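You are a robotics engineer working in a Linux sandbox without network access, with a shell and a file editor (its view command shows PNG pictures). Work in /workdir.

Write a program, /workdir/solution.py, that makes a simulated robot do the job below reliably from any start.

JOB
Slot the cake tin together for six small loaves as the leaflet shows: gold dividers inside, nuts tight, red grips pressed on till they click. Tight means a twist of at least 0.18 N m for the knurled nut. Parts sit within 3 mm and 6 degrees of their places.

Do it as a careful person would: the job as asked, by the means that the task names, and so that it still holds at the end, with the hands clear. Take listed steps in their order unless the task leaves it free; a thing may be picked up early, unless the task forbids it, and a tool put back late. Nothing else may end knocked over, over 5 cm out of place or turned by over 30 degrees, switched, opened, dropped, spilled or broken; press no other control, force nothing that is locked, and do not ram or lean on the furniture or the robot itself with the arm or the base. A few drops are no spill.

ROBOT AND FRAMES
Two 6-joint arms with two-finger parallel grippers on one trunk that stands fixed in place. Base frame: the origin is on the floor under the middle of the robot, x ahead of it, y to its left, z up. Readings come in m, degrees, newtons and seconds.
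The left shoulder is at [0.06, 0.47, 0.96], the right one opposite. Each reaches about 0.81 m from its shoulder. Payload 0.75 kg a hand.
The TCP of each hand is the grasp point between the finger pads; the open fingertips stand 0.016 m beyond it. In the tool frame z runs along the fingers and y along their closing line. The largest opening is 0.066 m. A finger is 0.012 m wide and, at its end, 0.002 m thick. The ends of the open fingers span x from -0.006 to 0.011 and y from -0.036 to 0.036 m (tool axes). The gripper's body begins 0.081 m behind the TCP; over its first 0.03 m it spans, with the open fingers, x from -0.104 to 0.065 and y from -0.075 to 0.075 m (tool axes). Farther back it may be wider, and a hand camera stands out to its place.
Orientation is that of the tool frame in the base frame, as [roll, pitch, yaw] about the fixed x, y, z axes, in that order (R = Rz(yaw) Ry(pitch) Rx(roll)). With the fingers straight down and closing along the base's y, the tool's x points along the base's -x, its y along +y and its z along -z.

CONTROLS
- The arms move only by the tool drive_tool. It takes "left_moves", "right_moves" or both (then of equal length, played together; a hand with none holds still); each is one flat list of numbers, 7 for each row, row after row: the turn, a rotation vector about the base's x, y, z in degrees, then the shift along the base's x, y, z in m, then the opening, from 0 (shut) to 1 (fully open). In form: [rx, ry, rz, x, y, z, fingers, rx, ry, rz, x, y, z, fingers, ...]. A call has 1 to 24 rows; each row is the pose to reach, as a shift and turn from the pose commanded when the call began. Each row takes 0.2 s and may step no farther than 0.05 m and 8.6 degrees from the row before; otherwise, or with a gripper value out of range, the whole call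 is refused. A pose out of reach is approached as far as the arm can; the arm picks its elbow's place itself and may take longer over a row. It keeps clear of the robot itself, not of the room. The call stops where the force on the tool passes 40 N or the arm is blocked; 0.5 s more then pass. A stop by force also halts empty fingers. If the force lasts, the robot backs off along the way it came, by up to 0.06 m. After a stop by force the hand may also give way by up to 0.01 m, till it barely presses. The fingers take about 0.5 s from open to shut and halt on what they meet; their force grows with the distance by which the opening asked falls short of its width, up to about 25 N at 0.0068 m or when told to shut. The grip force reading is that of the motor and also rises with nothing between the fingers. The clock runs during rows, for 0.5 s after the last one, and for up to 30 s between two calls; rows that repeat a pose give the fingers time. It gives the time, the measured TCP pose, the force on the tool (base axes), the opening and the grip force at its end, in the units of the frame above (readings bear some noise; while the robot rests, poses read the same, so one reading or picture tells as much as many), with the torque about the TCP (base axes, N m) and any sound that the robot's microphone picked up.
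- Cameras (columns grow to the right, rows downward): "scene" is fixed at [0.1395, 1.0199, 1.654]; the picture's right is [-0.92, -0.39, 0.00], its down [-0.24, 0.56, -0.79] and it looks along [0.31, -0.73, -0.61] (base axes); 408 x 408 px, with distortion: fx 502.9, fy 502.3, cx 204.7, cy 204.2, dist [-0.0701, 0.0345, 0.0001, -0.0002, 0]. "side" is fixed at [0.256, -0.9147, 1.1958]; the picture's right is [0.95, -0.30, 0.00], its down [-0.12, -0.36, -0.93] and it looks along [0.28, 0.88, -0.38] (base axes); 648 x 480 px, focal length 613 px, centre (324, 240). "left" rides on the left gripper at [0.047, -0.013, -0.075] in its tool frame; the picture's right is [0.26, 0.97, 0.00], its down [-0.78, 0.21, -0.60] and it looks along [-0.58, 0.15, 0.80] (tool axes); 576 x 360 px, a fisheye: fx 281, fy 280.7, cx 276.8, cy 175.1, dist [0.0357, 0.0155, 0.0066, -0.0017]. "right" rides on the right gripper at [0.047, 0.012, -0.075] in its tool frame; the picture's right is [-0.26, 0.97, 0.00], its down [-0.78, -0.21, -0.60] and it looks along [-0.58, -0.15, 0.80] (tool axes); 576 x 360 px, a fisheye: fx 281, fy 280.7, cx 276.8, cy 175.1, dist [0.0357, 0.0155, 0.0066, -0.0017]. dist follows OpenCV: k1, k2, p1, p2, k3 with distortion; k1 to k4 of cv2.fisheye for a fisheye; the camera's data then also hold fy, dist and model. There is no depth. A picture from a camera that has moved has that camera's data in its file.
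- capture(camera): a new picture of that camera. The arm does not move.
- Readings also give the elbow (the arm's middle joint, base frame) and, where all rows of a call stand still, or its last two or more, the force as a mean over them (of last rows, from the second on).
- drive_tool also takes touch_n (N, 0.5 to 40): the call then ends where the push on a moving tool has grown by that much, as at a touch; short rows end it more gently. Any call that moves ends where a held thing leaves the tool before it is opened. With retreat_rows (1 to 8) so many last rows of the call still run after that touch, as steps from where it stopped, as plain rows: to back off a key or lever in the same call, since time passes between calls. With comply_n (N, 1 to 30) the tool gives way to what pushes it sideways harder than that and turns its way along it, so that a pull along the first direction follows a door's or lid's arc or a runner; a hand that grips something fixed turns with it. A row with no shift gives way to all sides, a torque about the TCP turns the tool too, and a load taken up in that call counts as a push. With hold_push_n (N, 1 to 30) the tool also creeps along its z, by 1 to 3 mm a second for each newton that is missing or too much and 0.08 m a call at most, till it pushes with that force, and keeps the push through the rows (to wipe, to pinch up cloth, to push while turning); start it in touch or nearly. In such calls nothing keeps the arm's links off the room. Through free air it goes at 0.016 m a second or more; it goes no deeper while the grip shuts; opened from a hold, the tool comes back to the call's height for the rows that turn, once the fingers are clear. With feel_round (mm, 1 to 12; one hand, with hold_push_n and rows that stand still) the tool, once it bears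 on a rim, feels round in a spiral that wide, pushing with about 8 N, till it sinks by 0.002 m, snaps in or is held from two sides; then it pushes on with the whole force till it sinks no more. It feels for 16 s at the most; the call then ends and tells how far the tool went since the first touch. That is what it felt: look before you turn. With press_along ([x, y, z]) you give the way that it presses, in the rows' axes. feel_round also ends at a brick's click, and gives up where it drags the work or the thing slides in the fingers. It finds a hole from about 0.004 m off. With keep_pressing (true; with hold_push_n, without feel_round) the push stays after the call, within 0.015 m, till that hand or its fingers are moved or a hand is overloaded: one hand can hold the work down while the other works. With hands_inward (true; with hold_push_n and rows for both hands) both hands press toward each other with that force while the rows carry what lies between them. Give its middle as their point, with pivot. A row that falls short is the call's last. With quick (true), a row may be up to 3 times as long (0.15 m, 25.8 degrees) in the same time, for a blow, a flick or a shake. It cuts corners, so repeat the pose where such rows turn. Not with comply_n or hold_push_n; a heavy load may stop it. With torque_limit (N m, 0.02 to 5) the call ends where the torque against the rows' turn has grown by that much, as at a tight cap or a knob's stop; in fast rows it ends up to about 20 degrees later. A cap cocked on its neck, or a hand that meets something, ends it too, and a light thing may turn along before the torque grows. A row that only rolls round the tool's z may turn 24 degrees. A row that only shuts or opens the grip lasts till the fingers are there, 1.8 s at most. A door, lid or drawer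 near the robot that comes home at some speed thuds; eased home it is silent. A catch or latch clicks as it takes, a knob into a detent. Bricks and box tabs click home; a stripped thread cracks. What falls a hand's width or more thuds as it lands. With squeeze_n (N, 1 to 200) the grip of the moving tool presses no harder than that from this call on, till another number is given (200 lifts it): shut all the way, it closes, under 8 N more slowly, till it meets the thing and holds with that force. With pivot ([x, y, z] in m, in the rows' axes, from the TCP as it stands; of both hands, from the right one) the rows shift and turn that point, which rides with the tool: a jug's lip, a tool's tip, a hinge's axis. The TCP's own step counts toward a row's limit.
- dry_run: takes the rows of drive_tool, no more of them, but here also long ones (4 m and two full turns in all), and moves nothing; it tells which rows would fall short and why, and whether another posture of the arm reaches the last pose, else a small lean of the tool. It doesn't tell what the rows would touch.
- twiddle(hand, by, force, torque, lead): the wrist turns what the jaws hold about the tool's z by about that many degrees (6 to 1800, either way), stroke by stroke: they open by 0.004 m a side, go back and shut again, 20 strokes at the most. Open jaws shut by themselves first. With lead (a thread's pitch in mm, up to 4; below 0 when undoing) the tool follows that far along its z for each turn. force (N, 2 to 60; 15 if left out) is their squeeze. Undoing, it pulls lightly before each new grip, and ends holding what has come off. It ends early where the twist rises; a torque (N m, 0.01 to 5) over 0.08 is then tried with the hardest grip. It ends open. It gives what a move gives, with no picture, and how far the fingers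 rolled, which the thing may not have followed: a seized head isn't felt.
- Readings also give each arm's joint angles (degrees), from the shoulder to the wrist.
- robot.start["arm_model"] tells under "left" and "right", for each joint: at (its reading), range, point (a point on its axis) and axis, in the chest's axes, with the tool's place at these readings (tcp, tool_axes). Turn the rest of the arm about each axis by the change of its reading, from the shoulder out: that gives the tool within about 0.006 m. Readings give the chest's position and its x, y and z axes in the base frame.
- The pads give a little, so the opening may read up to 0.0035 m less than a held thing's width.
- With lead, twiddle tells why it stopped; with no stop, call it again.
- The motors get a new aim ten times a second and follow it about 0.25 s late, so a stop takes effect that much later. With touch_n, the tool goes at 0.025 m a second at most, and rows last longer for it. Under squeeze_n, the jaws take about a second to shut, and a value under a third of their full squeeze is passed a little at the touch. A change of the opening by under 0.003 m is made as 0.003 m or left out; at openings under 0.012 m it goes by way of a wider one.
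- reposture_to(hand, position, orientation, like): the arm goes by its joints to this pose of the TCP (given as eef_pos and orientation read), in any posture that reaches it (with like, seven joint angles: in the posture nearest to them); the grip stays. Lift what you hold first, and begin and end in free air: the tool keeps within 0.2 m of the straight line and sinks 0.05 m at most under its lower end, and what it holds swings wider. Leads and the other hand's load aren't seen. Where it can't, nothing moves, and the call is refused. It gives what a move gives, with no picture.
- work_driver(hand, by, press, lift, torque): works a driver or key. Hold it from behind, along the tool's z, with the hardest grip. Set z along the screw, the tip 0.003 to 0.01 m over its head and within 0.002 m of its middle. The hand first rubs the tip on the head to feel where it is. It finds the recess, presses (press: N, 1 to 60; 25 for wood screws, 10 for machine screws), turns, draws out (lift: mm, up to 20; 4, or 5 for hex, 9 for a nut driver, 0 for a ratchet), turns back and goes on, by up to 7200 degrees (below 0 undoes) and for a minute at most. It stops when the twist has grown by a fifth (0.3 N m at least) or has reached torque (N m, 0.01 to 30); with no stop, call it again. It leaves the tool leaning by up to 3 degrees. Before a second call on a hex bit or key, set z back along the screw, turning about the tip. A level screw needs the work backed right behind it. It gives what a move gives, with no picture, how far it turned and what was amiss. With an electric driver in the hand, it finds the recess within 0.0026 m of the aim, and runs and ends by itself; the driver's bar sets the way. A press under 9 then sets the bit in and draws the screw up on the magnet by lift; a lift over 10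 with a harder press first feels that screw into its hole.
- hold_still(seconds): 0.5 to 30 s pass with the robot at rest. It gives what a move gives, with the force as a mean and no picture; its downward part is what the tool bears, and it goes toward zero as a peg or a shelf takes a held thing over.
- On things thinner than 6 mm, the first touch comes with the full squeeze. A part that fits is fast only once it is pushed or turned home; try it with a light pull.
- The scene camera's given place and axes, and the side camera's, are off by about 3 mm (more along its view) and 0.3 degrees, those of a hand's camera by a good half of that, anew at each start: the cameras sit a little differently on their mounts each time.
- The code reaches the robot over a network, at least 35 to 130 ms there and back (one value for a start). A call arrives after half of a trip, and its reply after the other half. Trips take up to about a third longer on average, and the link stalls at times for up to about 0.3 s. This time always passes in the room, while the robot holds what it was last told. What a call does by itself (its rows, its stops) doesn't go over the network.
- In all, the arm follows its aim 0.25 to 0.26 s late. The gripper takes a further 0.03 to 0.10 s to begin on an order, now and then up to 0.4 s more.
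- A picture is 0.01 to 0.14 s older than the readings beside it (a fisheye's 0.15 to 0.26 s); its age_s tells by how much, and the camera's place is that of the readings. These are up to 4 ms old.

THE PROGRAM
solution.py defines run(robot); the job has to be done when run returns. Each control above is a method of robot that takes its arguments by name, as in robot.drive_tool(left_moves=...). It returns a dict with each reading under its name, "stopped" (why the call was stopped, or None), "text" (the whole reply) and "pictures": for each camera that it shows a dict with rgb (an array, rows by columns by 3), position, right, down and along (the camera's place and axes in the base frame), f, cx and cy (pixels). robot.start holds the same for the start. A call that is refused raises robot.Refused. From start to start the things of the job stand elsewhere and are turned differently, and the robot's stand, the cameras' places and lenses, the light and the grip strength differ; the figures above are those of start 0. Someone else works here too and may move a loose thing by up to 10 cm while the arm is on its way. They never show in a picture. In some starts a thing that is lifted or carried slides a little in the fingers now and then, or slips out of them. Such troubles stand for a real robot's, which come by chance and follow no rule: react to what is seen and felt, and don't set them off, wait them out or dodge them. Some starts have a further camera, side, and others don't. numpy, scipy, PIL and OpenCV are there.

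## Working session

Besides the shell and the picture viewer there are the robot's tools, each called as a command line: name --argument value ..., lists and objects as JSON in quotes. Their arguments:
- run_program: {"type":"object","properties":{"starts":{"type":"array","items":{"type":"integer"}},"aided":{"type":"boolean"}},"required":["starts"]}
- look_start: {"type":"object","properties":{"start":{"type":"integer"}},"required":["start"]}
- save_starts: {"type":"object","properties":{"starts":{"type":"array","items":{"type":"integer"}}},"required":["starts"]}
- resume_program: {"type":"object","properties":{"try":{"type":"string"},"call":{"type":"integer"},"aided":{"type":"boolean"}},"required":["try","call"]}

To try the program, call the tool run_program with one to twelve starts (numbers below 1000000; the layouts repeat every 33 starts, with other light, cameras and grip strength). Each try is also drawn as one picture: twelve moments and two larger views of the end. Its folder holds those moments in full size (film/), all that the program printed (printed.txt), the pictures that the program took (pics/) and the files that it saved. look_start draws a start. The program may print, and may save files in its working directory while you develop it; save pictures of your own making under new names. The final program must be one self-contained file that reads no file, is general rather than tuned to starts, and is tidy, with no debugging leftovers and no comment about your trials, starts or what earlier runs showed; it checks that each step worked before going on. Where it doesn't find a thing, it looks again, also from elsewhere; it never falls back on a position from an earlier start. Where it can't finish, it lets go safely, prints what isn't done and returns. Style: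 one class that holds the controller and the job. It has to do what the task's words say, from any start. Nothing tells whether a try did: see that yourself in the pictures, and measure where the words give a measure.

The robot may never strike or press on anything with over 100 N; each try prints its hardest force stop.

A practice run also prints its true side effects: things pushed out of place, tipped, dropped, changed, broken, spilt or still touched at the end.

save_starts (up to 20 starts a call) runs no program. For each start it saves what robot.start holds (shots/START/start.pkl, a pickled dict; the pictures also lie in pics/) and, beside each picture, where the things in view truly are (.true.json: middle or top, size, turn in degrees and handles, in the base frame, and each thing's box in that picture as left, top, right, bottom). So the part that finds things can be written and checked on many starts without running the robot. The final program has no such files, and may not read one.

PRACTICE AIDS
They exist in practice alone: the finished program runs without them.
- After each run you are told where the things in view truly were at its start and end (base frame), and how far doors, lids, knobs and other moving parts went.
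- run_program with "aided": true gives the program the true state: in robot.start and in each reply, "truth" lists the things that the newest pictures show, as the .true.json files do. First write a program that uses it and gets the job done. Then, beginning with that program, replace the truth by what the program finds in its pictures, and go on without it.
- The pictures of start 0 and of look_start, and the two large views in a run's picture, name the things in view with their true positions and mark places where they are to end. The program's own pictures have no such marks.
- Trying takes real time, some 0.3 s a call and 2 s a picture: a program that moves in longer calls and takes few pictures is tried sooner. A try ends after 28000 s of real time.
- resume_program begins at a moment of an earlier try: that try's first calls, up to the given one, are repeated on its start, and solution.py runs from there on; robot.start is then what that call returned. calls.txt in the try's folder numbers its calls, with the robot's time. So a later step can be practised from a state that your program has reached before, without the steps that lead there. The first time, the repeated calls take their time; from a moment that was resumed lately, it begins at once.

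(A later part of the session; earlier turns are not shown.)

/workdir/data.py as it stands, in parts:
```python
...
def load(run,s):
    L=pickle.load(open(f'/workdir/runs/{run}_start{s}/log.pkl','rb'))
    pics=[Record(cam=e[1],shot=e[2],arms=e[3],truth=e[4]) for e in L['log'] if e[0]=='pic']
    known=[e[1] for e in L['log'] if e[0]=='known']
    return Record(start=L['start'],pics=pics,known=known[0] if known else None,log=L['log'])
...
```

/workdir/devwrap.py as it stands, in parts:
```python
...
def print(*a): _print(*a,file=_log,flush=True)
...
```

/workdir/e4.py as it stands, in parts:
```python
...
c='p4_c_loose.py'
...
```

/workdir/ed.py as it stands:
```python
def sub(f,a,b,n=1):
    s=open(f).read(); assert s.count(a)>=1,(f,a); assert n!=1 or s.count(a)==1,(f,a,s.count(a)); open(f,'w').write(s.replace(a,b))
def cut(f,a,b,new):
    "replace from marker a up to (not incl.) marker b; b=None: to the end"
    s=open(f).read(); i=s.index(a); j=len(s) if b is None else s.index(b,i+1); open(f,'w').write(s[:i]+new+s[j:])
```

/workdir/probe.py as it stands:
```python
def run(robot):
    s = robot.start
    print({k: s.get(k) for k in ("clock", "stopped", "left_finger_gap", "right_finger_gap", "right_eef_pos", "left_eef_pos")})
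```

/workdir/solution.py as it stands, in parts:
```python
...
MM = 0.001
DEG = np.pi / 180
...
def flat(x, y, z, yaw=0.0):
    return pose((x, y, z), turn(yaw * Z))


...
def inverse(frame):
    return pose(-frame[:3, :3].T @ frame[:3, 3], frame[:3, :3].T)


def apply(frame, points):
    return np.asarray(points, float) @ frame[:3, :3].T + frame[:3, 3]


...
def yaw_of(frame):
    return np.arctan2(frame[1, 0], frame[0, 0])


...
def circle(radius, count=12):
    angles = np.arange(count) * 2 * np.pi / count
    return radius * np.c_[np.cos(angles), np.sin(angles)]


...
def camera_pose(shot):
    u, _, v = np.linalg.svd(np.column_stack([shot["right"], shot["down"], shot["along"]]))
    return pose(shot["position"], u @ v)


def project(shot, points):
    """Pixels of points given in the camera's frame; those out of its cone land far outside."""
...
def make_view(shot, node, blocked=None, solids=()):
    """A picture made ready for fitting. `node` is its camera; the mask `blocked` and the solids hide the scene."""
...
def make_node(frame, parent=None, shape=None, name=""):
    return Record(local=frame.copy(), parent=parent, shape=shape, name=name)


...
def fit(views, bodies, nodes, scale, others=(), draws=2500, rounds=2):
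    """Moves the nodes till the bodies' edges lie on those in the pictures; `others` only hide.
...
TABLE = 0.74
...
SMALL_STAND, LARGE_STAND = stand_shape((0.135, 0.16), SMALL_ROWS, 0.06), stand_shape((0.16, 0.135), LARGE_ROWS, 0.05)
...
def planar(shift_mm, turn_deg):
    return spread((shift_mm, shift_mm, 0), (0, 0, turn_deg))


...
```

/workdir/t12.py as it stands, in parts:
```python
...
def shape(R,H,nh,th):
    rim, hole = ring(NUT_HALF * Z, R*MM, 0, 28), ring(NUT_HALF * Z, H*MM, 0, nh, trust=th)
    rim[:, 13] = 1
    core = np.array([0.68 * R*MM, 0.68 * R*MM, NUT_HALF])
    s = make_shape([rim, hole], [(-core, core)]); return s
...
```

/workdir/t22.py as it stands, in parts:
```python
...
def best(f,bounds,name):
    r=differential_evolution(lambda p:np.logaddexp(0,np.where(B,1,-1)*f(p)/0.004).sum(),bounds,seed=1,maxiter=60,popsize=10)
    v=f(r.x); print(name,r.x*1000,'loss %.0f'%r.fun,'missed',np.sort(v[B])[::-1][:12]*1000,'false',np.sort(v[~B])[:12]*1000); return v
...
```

resume_program --try "085_start256" --call 595

```text
start 256: the program ran to its end; ended at 823 s after 0 calls; force stops 0; side effects: tin nut2 is still touched; picture: runs/087_start256/film.png
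truly, at the start (base frame, m): tin floor plate middle [0.531, 0.032, 0.782], turned -98.0 degrees; side wall middle [0.565, 0.33, 0.783], turned -90.0 degrees; side wall middle [0.675, 0.33, 0.783], turned -90.0 degrees; middle divider middle [0.62, 0.33, 0.783], turned -90.0 degrees; end wall middle [0.52, -0.185, 0.783], turned 2.0 degrees; end wall middle [0.525, -0.305, 0.783], turned 2.0 degrees; cross divider middle [0.522, -0.245, 0.783], turned 2.0 degrees; cross divider middle [0.527, -0.365, 0.783], turned 2.0 degrees; knurled nut middle [0.437, 0.534, 0.747], turned -68.0 degrees; knurled nut middle [0.373, 0.426, 0.752], turned 54.0 degrees; knurled nut middle [0.393, 0.296, 0.755], turned 89.0 degrees; knurled nut middle [0.482, 0.222, 0.755], turned -146.0 degrees; tin grip middle [0.541, 0.483, 0.753], turned 70.0 degrees; tin grip middle [0.538, 0.294, 0.756], turned 98.0 degrees; small wall stand middle [0.545, 0.33, 0.754], turned -90.0 degrees; large wall stand middle [0.524, -0.275, 0.754], turned -88.0 degrees
truly, at the end (base frame, m): tin floor plate middle [0.452, 0.057, 0.782], turned -178.0 degrees; side wall middle [0.448, 0.146, 0.779], turned -178.0 degrees; side wall middle [0.454, -0.033, 0.779], turned -178.0 degrees; middle divider middle [0.451, 0.056, 0.779], turned -178.0 degrees; end wall middle [0.361, 0.052, 0.779], turned -88.0 degrees; end wall middle [0.541, 0.06, 0.779], turned -88.0 degrees; cross divider middle [0.421, 0.055, 0.779], turned -88.0 degrees; cross divider middle [0.482, 0.058, 0.779], turned -88.0 degrees; knurled nut middle [0.437, 0.534, 0.747], turned -68.0 degrees; knurled nut middle [0.554, -0.037, 0.821], turned -36.0 degrees; knurled nut middle [0.349, 0.151, 0.827], turned -99.0 degrees; knurled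 nut middle [0.443, 0.224, 0.755], turned -146.0 degrees; tin grip middle [0.594, 0.552, 0.748], turned 67.0 degrees; tin grip middle [0.498, 0.296, 0.756], turned 98.0 degrees; small wall stand middle [0.505, 0.332, 0.754], turned -90.0 degrees; large wall stand middle [0.523, -0.291, 0.754], turned -87.0 degrees
{'clock': 822.6, 'stopped': 'stopped in row 1 (right hand): the held thing left the tool; the commanded pose is now the measured one', 'left_finger_gap': 0.0245, 'right_finger_gap': 0.0034, 'right_eef_pos': [0.5547, -0.0417, 0.8457], 'left_eef_pos': [0.3512, 0.1545, 0.8344]}
```

resume_program --try "085_start261" --call 889

```text
start 261: the program ran to its end; ended at 1236 s after 0 calls; force stops 0; side effects: tin nut0 is still touched; tin nut3 is still touched; picture: runs/088_start261/film.png
truly, at the start (base frame, m): tin floor plate middle [0.458, -0.1, 0.782], turned -90.0 degrees; side wall middle [0.467, 0.223, 0.783], turned -89.0 degrees; side wall middle [0.577, 0.225, 0.783], turned -89.0 degrees; middle divider middle [0.522, 0.224, 0.783], turned -89.0 degrees; end wall middle [0.451, -0.285, 0.783], turned 0.0 degrees; end wall middle [0.451, -0.405, 0.783], turned 0.0 degrees; cross divider middle [0.451, -0.345, 0.783], turned 0.0 degrees; cross divider middle [0.451, -0.465, 0.783], turned 0.0 degrees; knurled nut middle [0.274, 0.289, 0.751], turned -61.0 degrees; knurled nut middle [0.316, 0.349, 0.755], turned -51.0 degrees; knurled nut middle [0.298, 0.176, 0.755], turned 68.0 degrees; knurled nut middle [0.365, 0.121, 0.755], turned -156.0 degrees; tin grip middle [0.422, 0.31, 0.756], turned 50.0 degrees; tin grip middle [0.427, 0.192, 0.756], turned 25.0 degrees; small wall stand middle [0.447, 0.223,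 0.754], turned -89.0 degrees; large wall stand middle [0.451, -0.375, 0.754], turned -90.0 degrees
truly, at the end (base frame, m): tin floor plate middle [0.395, -0.074, 0.782], turned 126.0 degrees; side wall middle [0.468, -0.022, 0.779], turned 126.0 degrees; side wall middle [0.322, -0.128, 0.779], turned 126.0 degrees; middle divider middle [0.396, -0.075, 0.779], turned 126.0 degrees; end wall middle [0.341, -0.003, 0.779], turned -144.0 degrees; end wall middle [0.449, -0.148, 0.779], turned -144.0 degrees; cross divider middle [0.377, -0.051, 0.779], turned -144.0 degrees; cross divider middle [0.413, -0.099, 0.779], turned -144.0 degrees; knurled nut middle [0.257, -0.053, 0.825], turned -158.0 degrees; knurled nut middle [0.374, -0.212, 0.821], turned -164.0 degrees; knurled nut middle [0.416, 0.064, 0.821], turned 75.0 degrees; knurled nut middle [0.533, -0.095, 0.821], turned 103.0 degrees; tin grip middle [0.421, 0.319, 0.756], turned 51.0 degrees; tin grip middle [0.427, 0.201, 0.756], turned 26.0 degrees; cake tin leaflet middle [0.748, -0.027, 0.873], turned -91.0 degrees; large wall stand middle [0.452, -0.401, 0.754], turned -89.0 degrees
{'clock': 1235.5, 'stopped': None, 'left_finger_gap': 0.0255, 'right_finger_gap': 0.0241, 'right_eef_pos': [0.5336, -0.0927, 0.8455], 'left_eef_pos': [0.2585, -0.0516, 0.842]}
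```

resume_program --try "085_start261" --call 890

```text
start 261: the program ran to its end; ended at 1241 s after 0 calls; force stops 0; side effects: tin nut0 is still touched; picture: runs/089_start261/film.png
truly, at the start (base frame, m): tin floor plate middle [0.458, -0.1, 0.782], turned -90.0 degrees; side wall middle [0.467, 0.223, 0.783], turned -89.0 degrees; side wall middle [0.577, 0.225, 0.783], turned -89.0 degrees; middle divider middle [0.522, 0.224, 0.783], turned -89.0 degrees; end wall middle [0.451, -0.285, 0.783], turned 0.0 degrees; end wall middle [0.451, -0.405, 0.783], turned 0.0 degrees; cross divider middle [0.451, -0.345, 0.783], turned 0.0 degrees; cross divider middle [0.451, -0.465, 0.783], turned 0.0 degrees; knurled nut middle [0.274, 0.289, 0.751], turned -61.0 degrees; knurled nut middle [0.316, 0.349, 0.755], turned -51.0 degrees; knurled nut middle [0.298, 0.176, 0.755], turned 68.0 degrees; knurled nut middle [0.365, 0.121, 0.755], turned -156.0 degrees; tin grip middle [0.422, 0.31, 0.756], turned 50.0 degrees; tin grip middle [0.427, 0.192, 0.756], turned 25.0 degrees; small wall stand middle [0.447, 0.223, 0.754], turned -89.0 degrees; large wall stand middle [0.451, -0.375, 0.754], turned -90.0 degrees
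truly, at the end (base frame, m): tin floor plate middle [0.395, -0.074, 0.782], turned 126.0 degrees; side wall middle [0.468, -0.022, 0.779], turned 126.0 degrees; side wall middle [0.322, -0.128, 0.779], turned 126.0 degrees; middle divider middle [0.396, -0.075, 0.779], turned 126.0 degrees; end wall middle [0.341, -0.002, 0.779], turned -144.0 degrees; end wall middle [0.449, -0.148, 0.779], turned -144.0 degrees; cross divider middle [0.377, -0.051, 0.779], turned -144.0 degrees; cross divider middle [0.413, -0.099, 0.779], turned -144.0 degrees; knurled nut middle [0.257, -0.053, 0.824], turned -114.0 degrees; knurled nut middle [0.374, -0.212, 0.821], turned -164.0 degrees; knurled nut middle [0.416, 0.064, 0.821], turned 75.0 degrees; knurled nut middle [0.533, -0.095, 0.821], turned 103.0 degrees; tin grip middle [0.421, 0.319, 0.756], turned 51.0 degrees; tin grip middle [0.427, 0.201, 0.756], turned 26.0 degrees; cake tin leaflet middle [0.748, -0.027, 0.873], turned -91.0 degrees; large wall stand middle [0.452, -0.401, 0.754], turned -89.0 degrees
{'clock': 1241.1, 'stopped': 'stopped in row 17 (right hand): the held thing left the tool; the commanded pose is now the measured one', 'left_finger_gap': 0.0244, 'right_finger_gap': 0.0, 'right_eef_pos': [0.5355, -0.0916, 0.8478], 'left_eef_pos': [0.2593, -0.052, 0.8399]}
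```

```bash
cd /workdir && cp solution.py probe.py && cp final_085.py solution.py
```

```text
(no output)
```

```bash
cd /workdir && cmp solution.py final_085.py && cmp solution.py runs/085_start262/solution.py && echo "final file in place" && cat > x9.py <<'E'
import json,glob
exec(open('/workdir/final_085.py').read())
out=[]
for s,home,large in ((244,(0.595,0.18),(0.587,-0.4163)),(253,(0.545,0.18),None),(259,(0.595,0.28),None),(256,(0.545,0.33),None)):
    d='/workdir/runs/085_start%d/'%s; shot=json.load(open(d+'pics/000_scene.json'))
    cam=make_node(camera_pose(shot)); got=[]
    F=sorted(glob.glob(d+'film/*.png'))
    for f in (F[0],F[-1]):
        im=cv2.imread(f); sh=dict(shot,rgb=im[...,::-1].copy()); best=None
        for dx in np.arange(-0.09,0.02,0.015):
            n=make_node(flat(home[0]+dx,home[1],TABLE,-90*DEG),None,SMALL_STAND)
            r=fit([make_view(sh,cam)],[n],[n],planar(10,2),draws=2000)
            if best is None or r.total>best[0]: best=(r.total,n.local)
        got.append(best)
    P=project(shot,apply(inverse(cam.local)@got[1][1],SMALL_STAND.lines[:,:3]))
    im=cv2.resize(im,None,fx=1.2,fy=1.2)
    for p in P[::2]: cv2.circle(im,tuple(np.round(p*1.2).astype(int).tolist()),1,(0,255,0),-1)
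    out.append(im)
    print(s,'shift mm',((got[1][1]-got[0][1])[:2,3]/MM).round(1),'turn %.1f'%((yaw_of(got[1][1])-yaw_of(got[0][1]))/DEG),'fit %.2f %.2f'%(got[0][0],got[1][0]))
cv2.imwrite('/workdir/v/a.png',np.hstack(out))
E
python x9.py
```

```text
final file in place
244 shift mm [23.8  0. ] turn -0.4 fit 0.23 0.20
253 shift mm [3.5 2.4] turn 2.0 fit 0.21 0.21
259 shift mm [36.  -0.9] turn 0.7 fit 0.19 0.16
256 shift mm [1.  0.7] turn 0.4 fit 0.26 0.27
```

View /workdir/v/a.png

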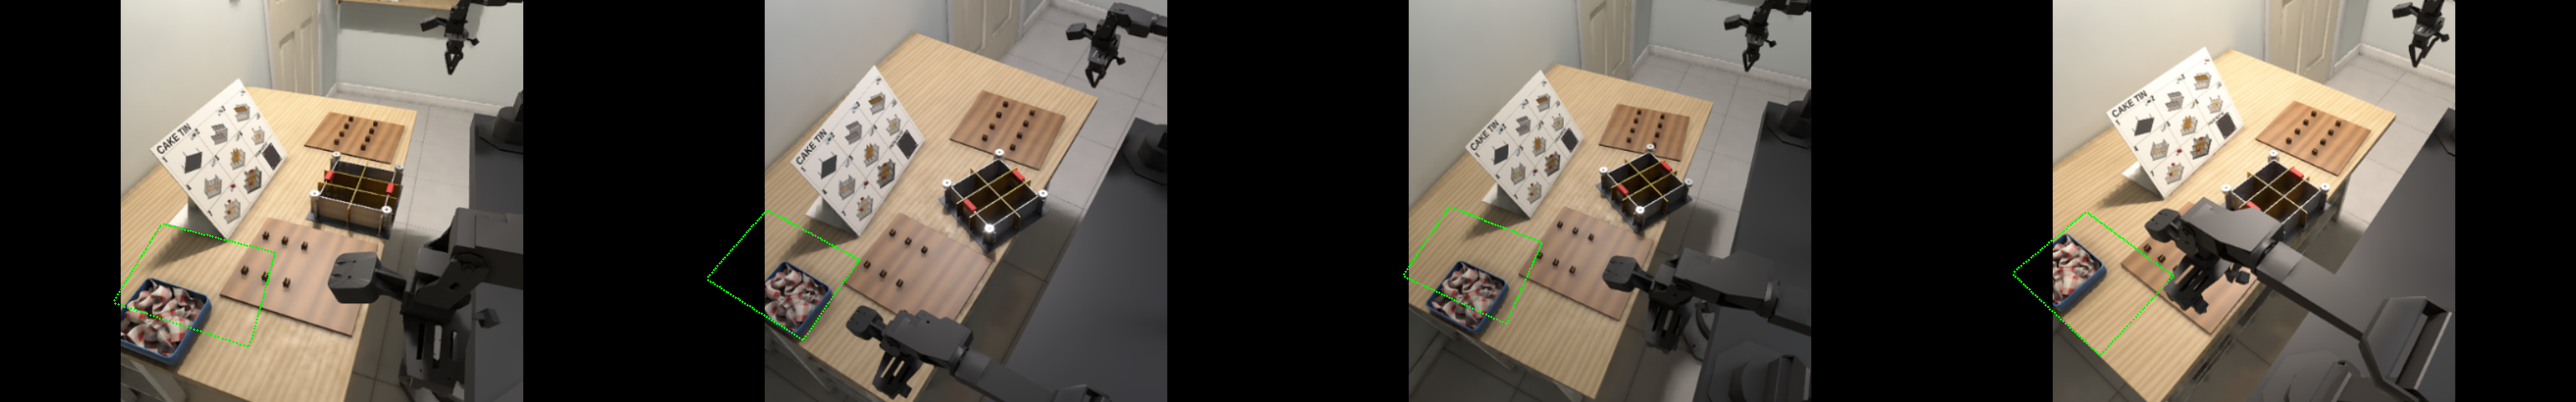

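```bash
cd /workdir && python - <<'E'
from ed import *
sub('x9.py',"im=cv2.imread(f);","im=cv2.resize(cv2.imread(f)[:,80:560],cv2.imread(d+'pics/000_scene.png').shape[1::-1],interpolation=cv2.INTER_AREA);")
E
python x9.py; cmp solution.py final_085.py && echo same
```

```text
244 shift mm [7.8 8.7] turn -3.5 fit 0.49 0.45
253 shift mm [ -0.9 -10.5] turn -1.2 fit 0.35 0.34
259 shift mm [ 9.1 -2.3] turn -1.7 fit 0.43 0.38
256 shift mm [ -4.  -33.7] turn -8.9 fit 0.32 0.32
same
```

View /workdir/v/a.png

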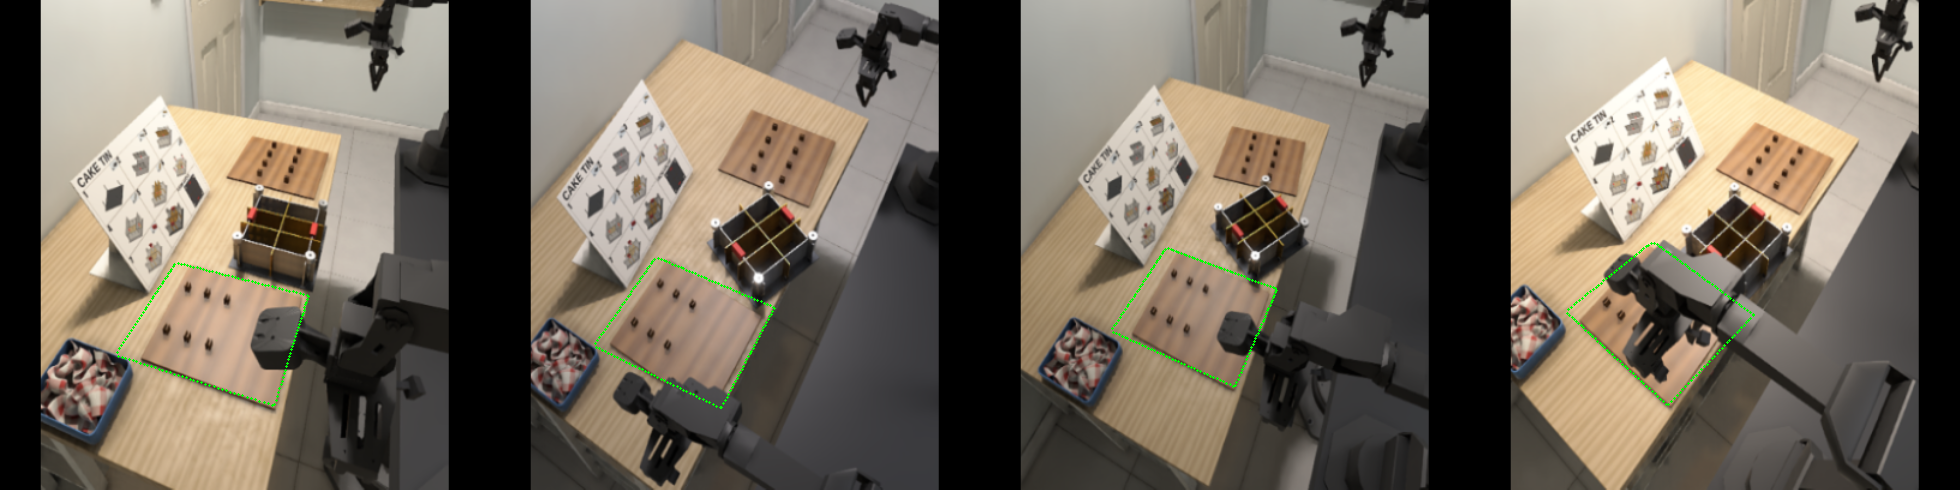

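```bash
cd /workdir && cat > x9.py <<'E'
import json,glob
exec(open('/workdir/final_085.py').read())
out=[]
for s,home in ((244,(0.595,0.18)),(253,(0.545,0.18)),(259,(0.595,0.28)),(250,(0.595,0.28))):
    d='/workdir/runs/085_start%d/'%s; shot=json.load(open(d+'pics/000_scene.json'))
    cam=make_node(camera_pose(shot)); F=sorted(glob.glob(d+'film/*.png')); I=[cv2.imread(f)[:,80:560].copy() for f in (F[0],F[-1])]
    def go(im,f,dx,doubt):
        sh=dict(rgb=im[...,::-1].copy(),f=f,cx=240,cy=240); n=make_node(flat(home[0]+dx,home[1],TABLE,-90*DEG),None,SMALL_STAND)
        return fit([make_view(sh,cam)],[n],[n],doubt,draws=1500).total,n.local,sh
    a=max((go(I[0],f,0,planar(4,0.5)) for f in range(440,620,6)),key=lambda r:r[0])
    b=max((go(I[1],a[2]['f'],dx,planar(10,2)) for dx in np.arange(-0.09,0.02,0.015)),key=lambda r:r[0])
    for p in project(b[2],apply(inverse(cam.local)@b[1],SMALL_STAND.lines[:,:3]))[::3]: cv2.circle(I[1],tuple(np.round(p).astype(int).tolist()),1,(0,255,0),-1)
    out.append(I[1]); print(s,'f',a[2]['f'],'shift mm',((b[1]-a[1])[:2,3]/MM).round(1),'turn %.1f'%((yaw_of(b[1])-yaw_of(a[1]))/DEG),'fit %.2f %.2f'%(a[0],b[0]))
cv2.imwrite('/workdir/v/a.png',np.hstack(out))
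E
python x9.py; cmp solution.py final_085.py && echo same
```

```text
244 f 446 shift mm [ 0.3 -1.6] turn 0.5 fit 0.28 0.30
253 f 446 shift mm [-0.2 -8.6] turn 0.2 fit 0.35 0.31
259 f 452 shift mm [-43.9   3. ] turn -1.4 fit 0.29 0.41
250 f 440 shift mm [ 0.1 13.8] turn 0.8 fit 0.28 0.32
same
```

View /workdir/v/a.png

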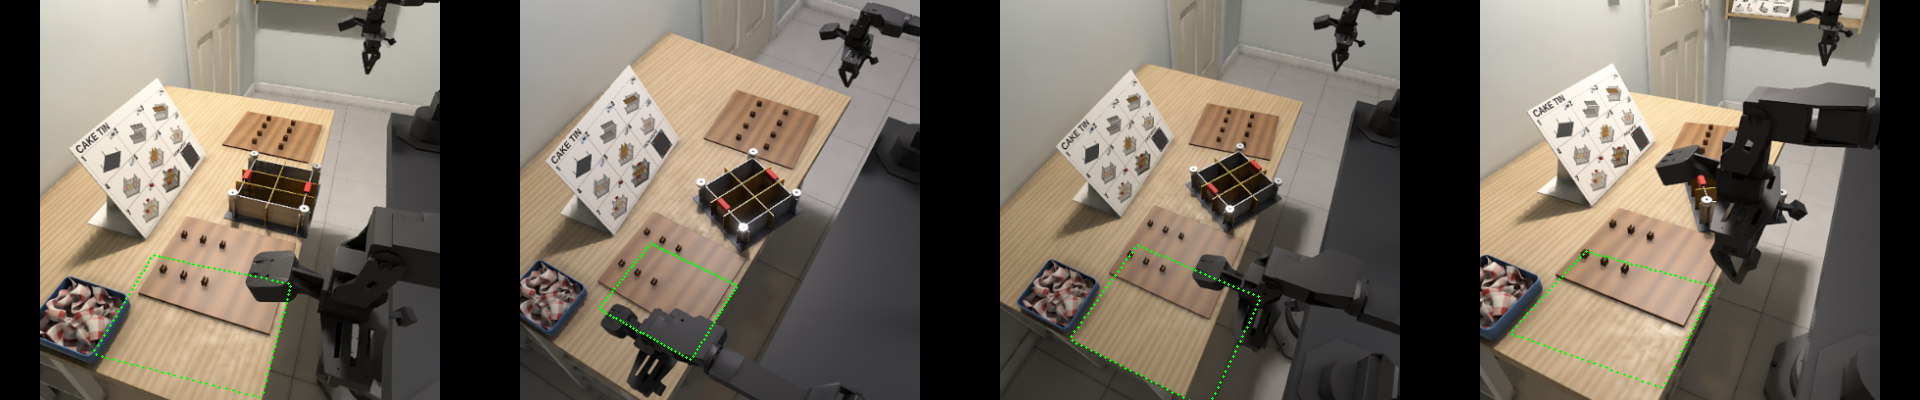

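```bash
cd /workdir && cat > x9.py <<'E'
import json,glob
exec(open('/workdir/final_085.py').read())
for s,home,true in ((244,(0.595,0.18),'?'),(253,(0.545,0.18),'?'),(259,(0.595,0.28),(-34,-2)),(250,(0.595,0.28),(-32,-1))):
    d='/workdir/runs/085_start%d/'%s; shot=json.load(open(d+'pics/000_scene.json')); size=cv2.imread(d+'pics/000_scene.png').shape[1::-1]
    cam=make_node(camera_pose(shot)); F=sorted(glob.glob(d+'film/*.png')); got=[]
    for f in (F[0],F[-1]):
        im=cv2.imread(f); c=np.flatnonzero(im.mean((0,2))>8); im=cv2.resize(im[:,c[0]:c[-1]+1],size); R=[]
        for dx in np.arange(-0.09,0.02,0.015):
            n=make_node(flat(home[0]+dx,home[1],TABLE,-90*DEG),None,SMALL_STAND)
            R.append((fit([make_view(dict(shot,rgb=im[...,::-1].copy()),cam)],[n],[n],planar(10,2),draws=1500).total,n.local))
        got.append(max(R,key=lambda r:r[0]))
    a,b=got; print(s,'shift mm',((b[1]-a[1])[:2,3]/MM).round(1),'true',true,'turn %.1f'%((yaw_of(b[1])-yaw_of(a[1]))/DEG),'fit %.2f %.2f'%(a[0],b[0]))
E
python x9.py; cmp solution.py runs/085_start262/solution.py && echo "solution.py is the tested file"
```

```text
244 shift mm [15.8 10.1] true ? turn -0.5 fit 0.64 0.67
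253 shift mm [-34.7   0.7] true ? turn -1.0 fit 0.62 0.60
259 shift mm [-34.9  -1.9] true (-34, -2) turn -1.2 fit 0.65 0.64
250 shift mm [-32.7  -1.3] true (-32, -1) turn -0.6 fit 0.59 0.77
solution.py is the tested file
```

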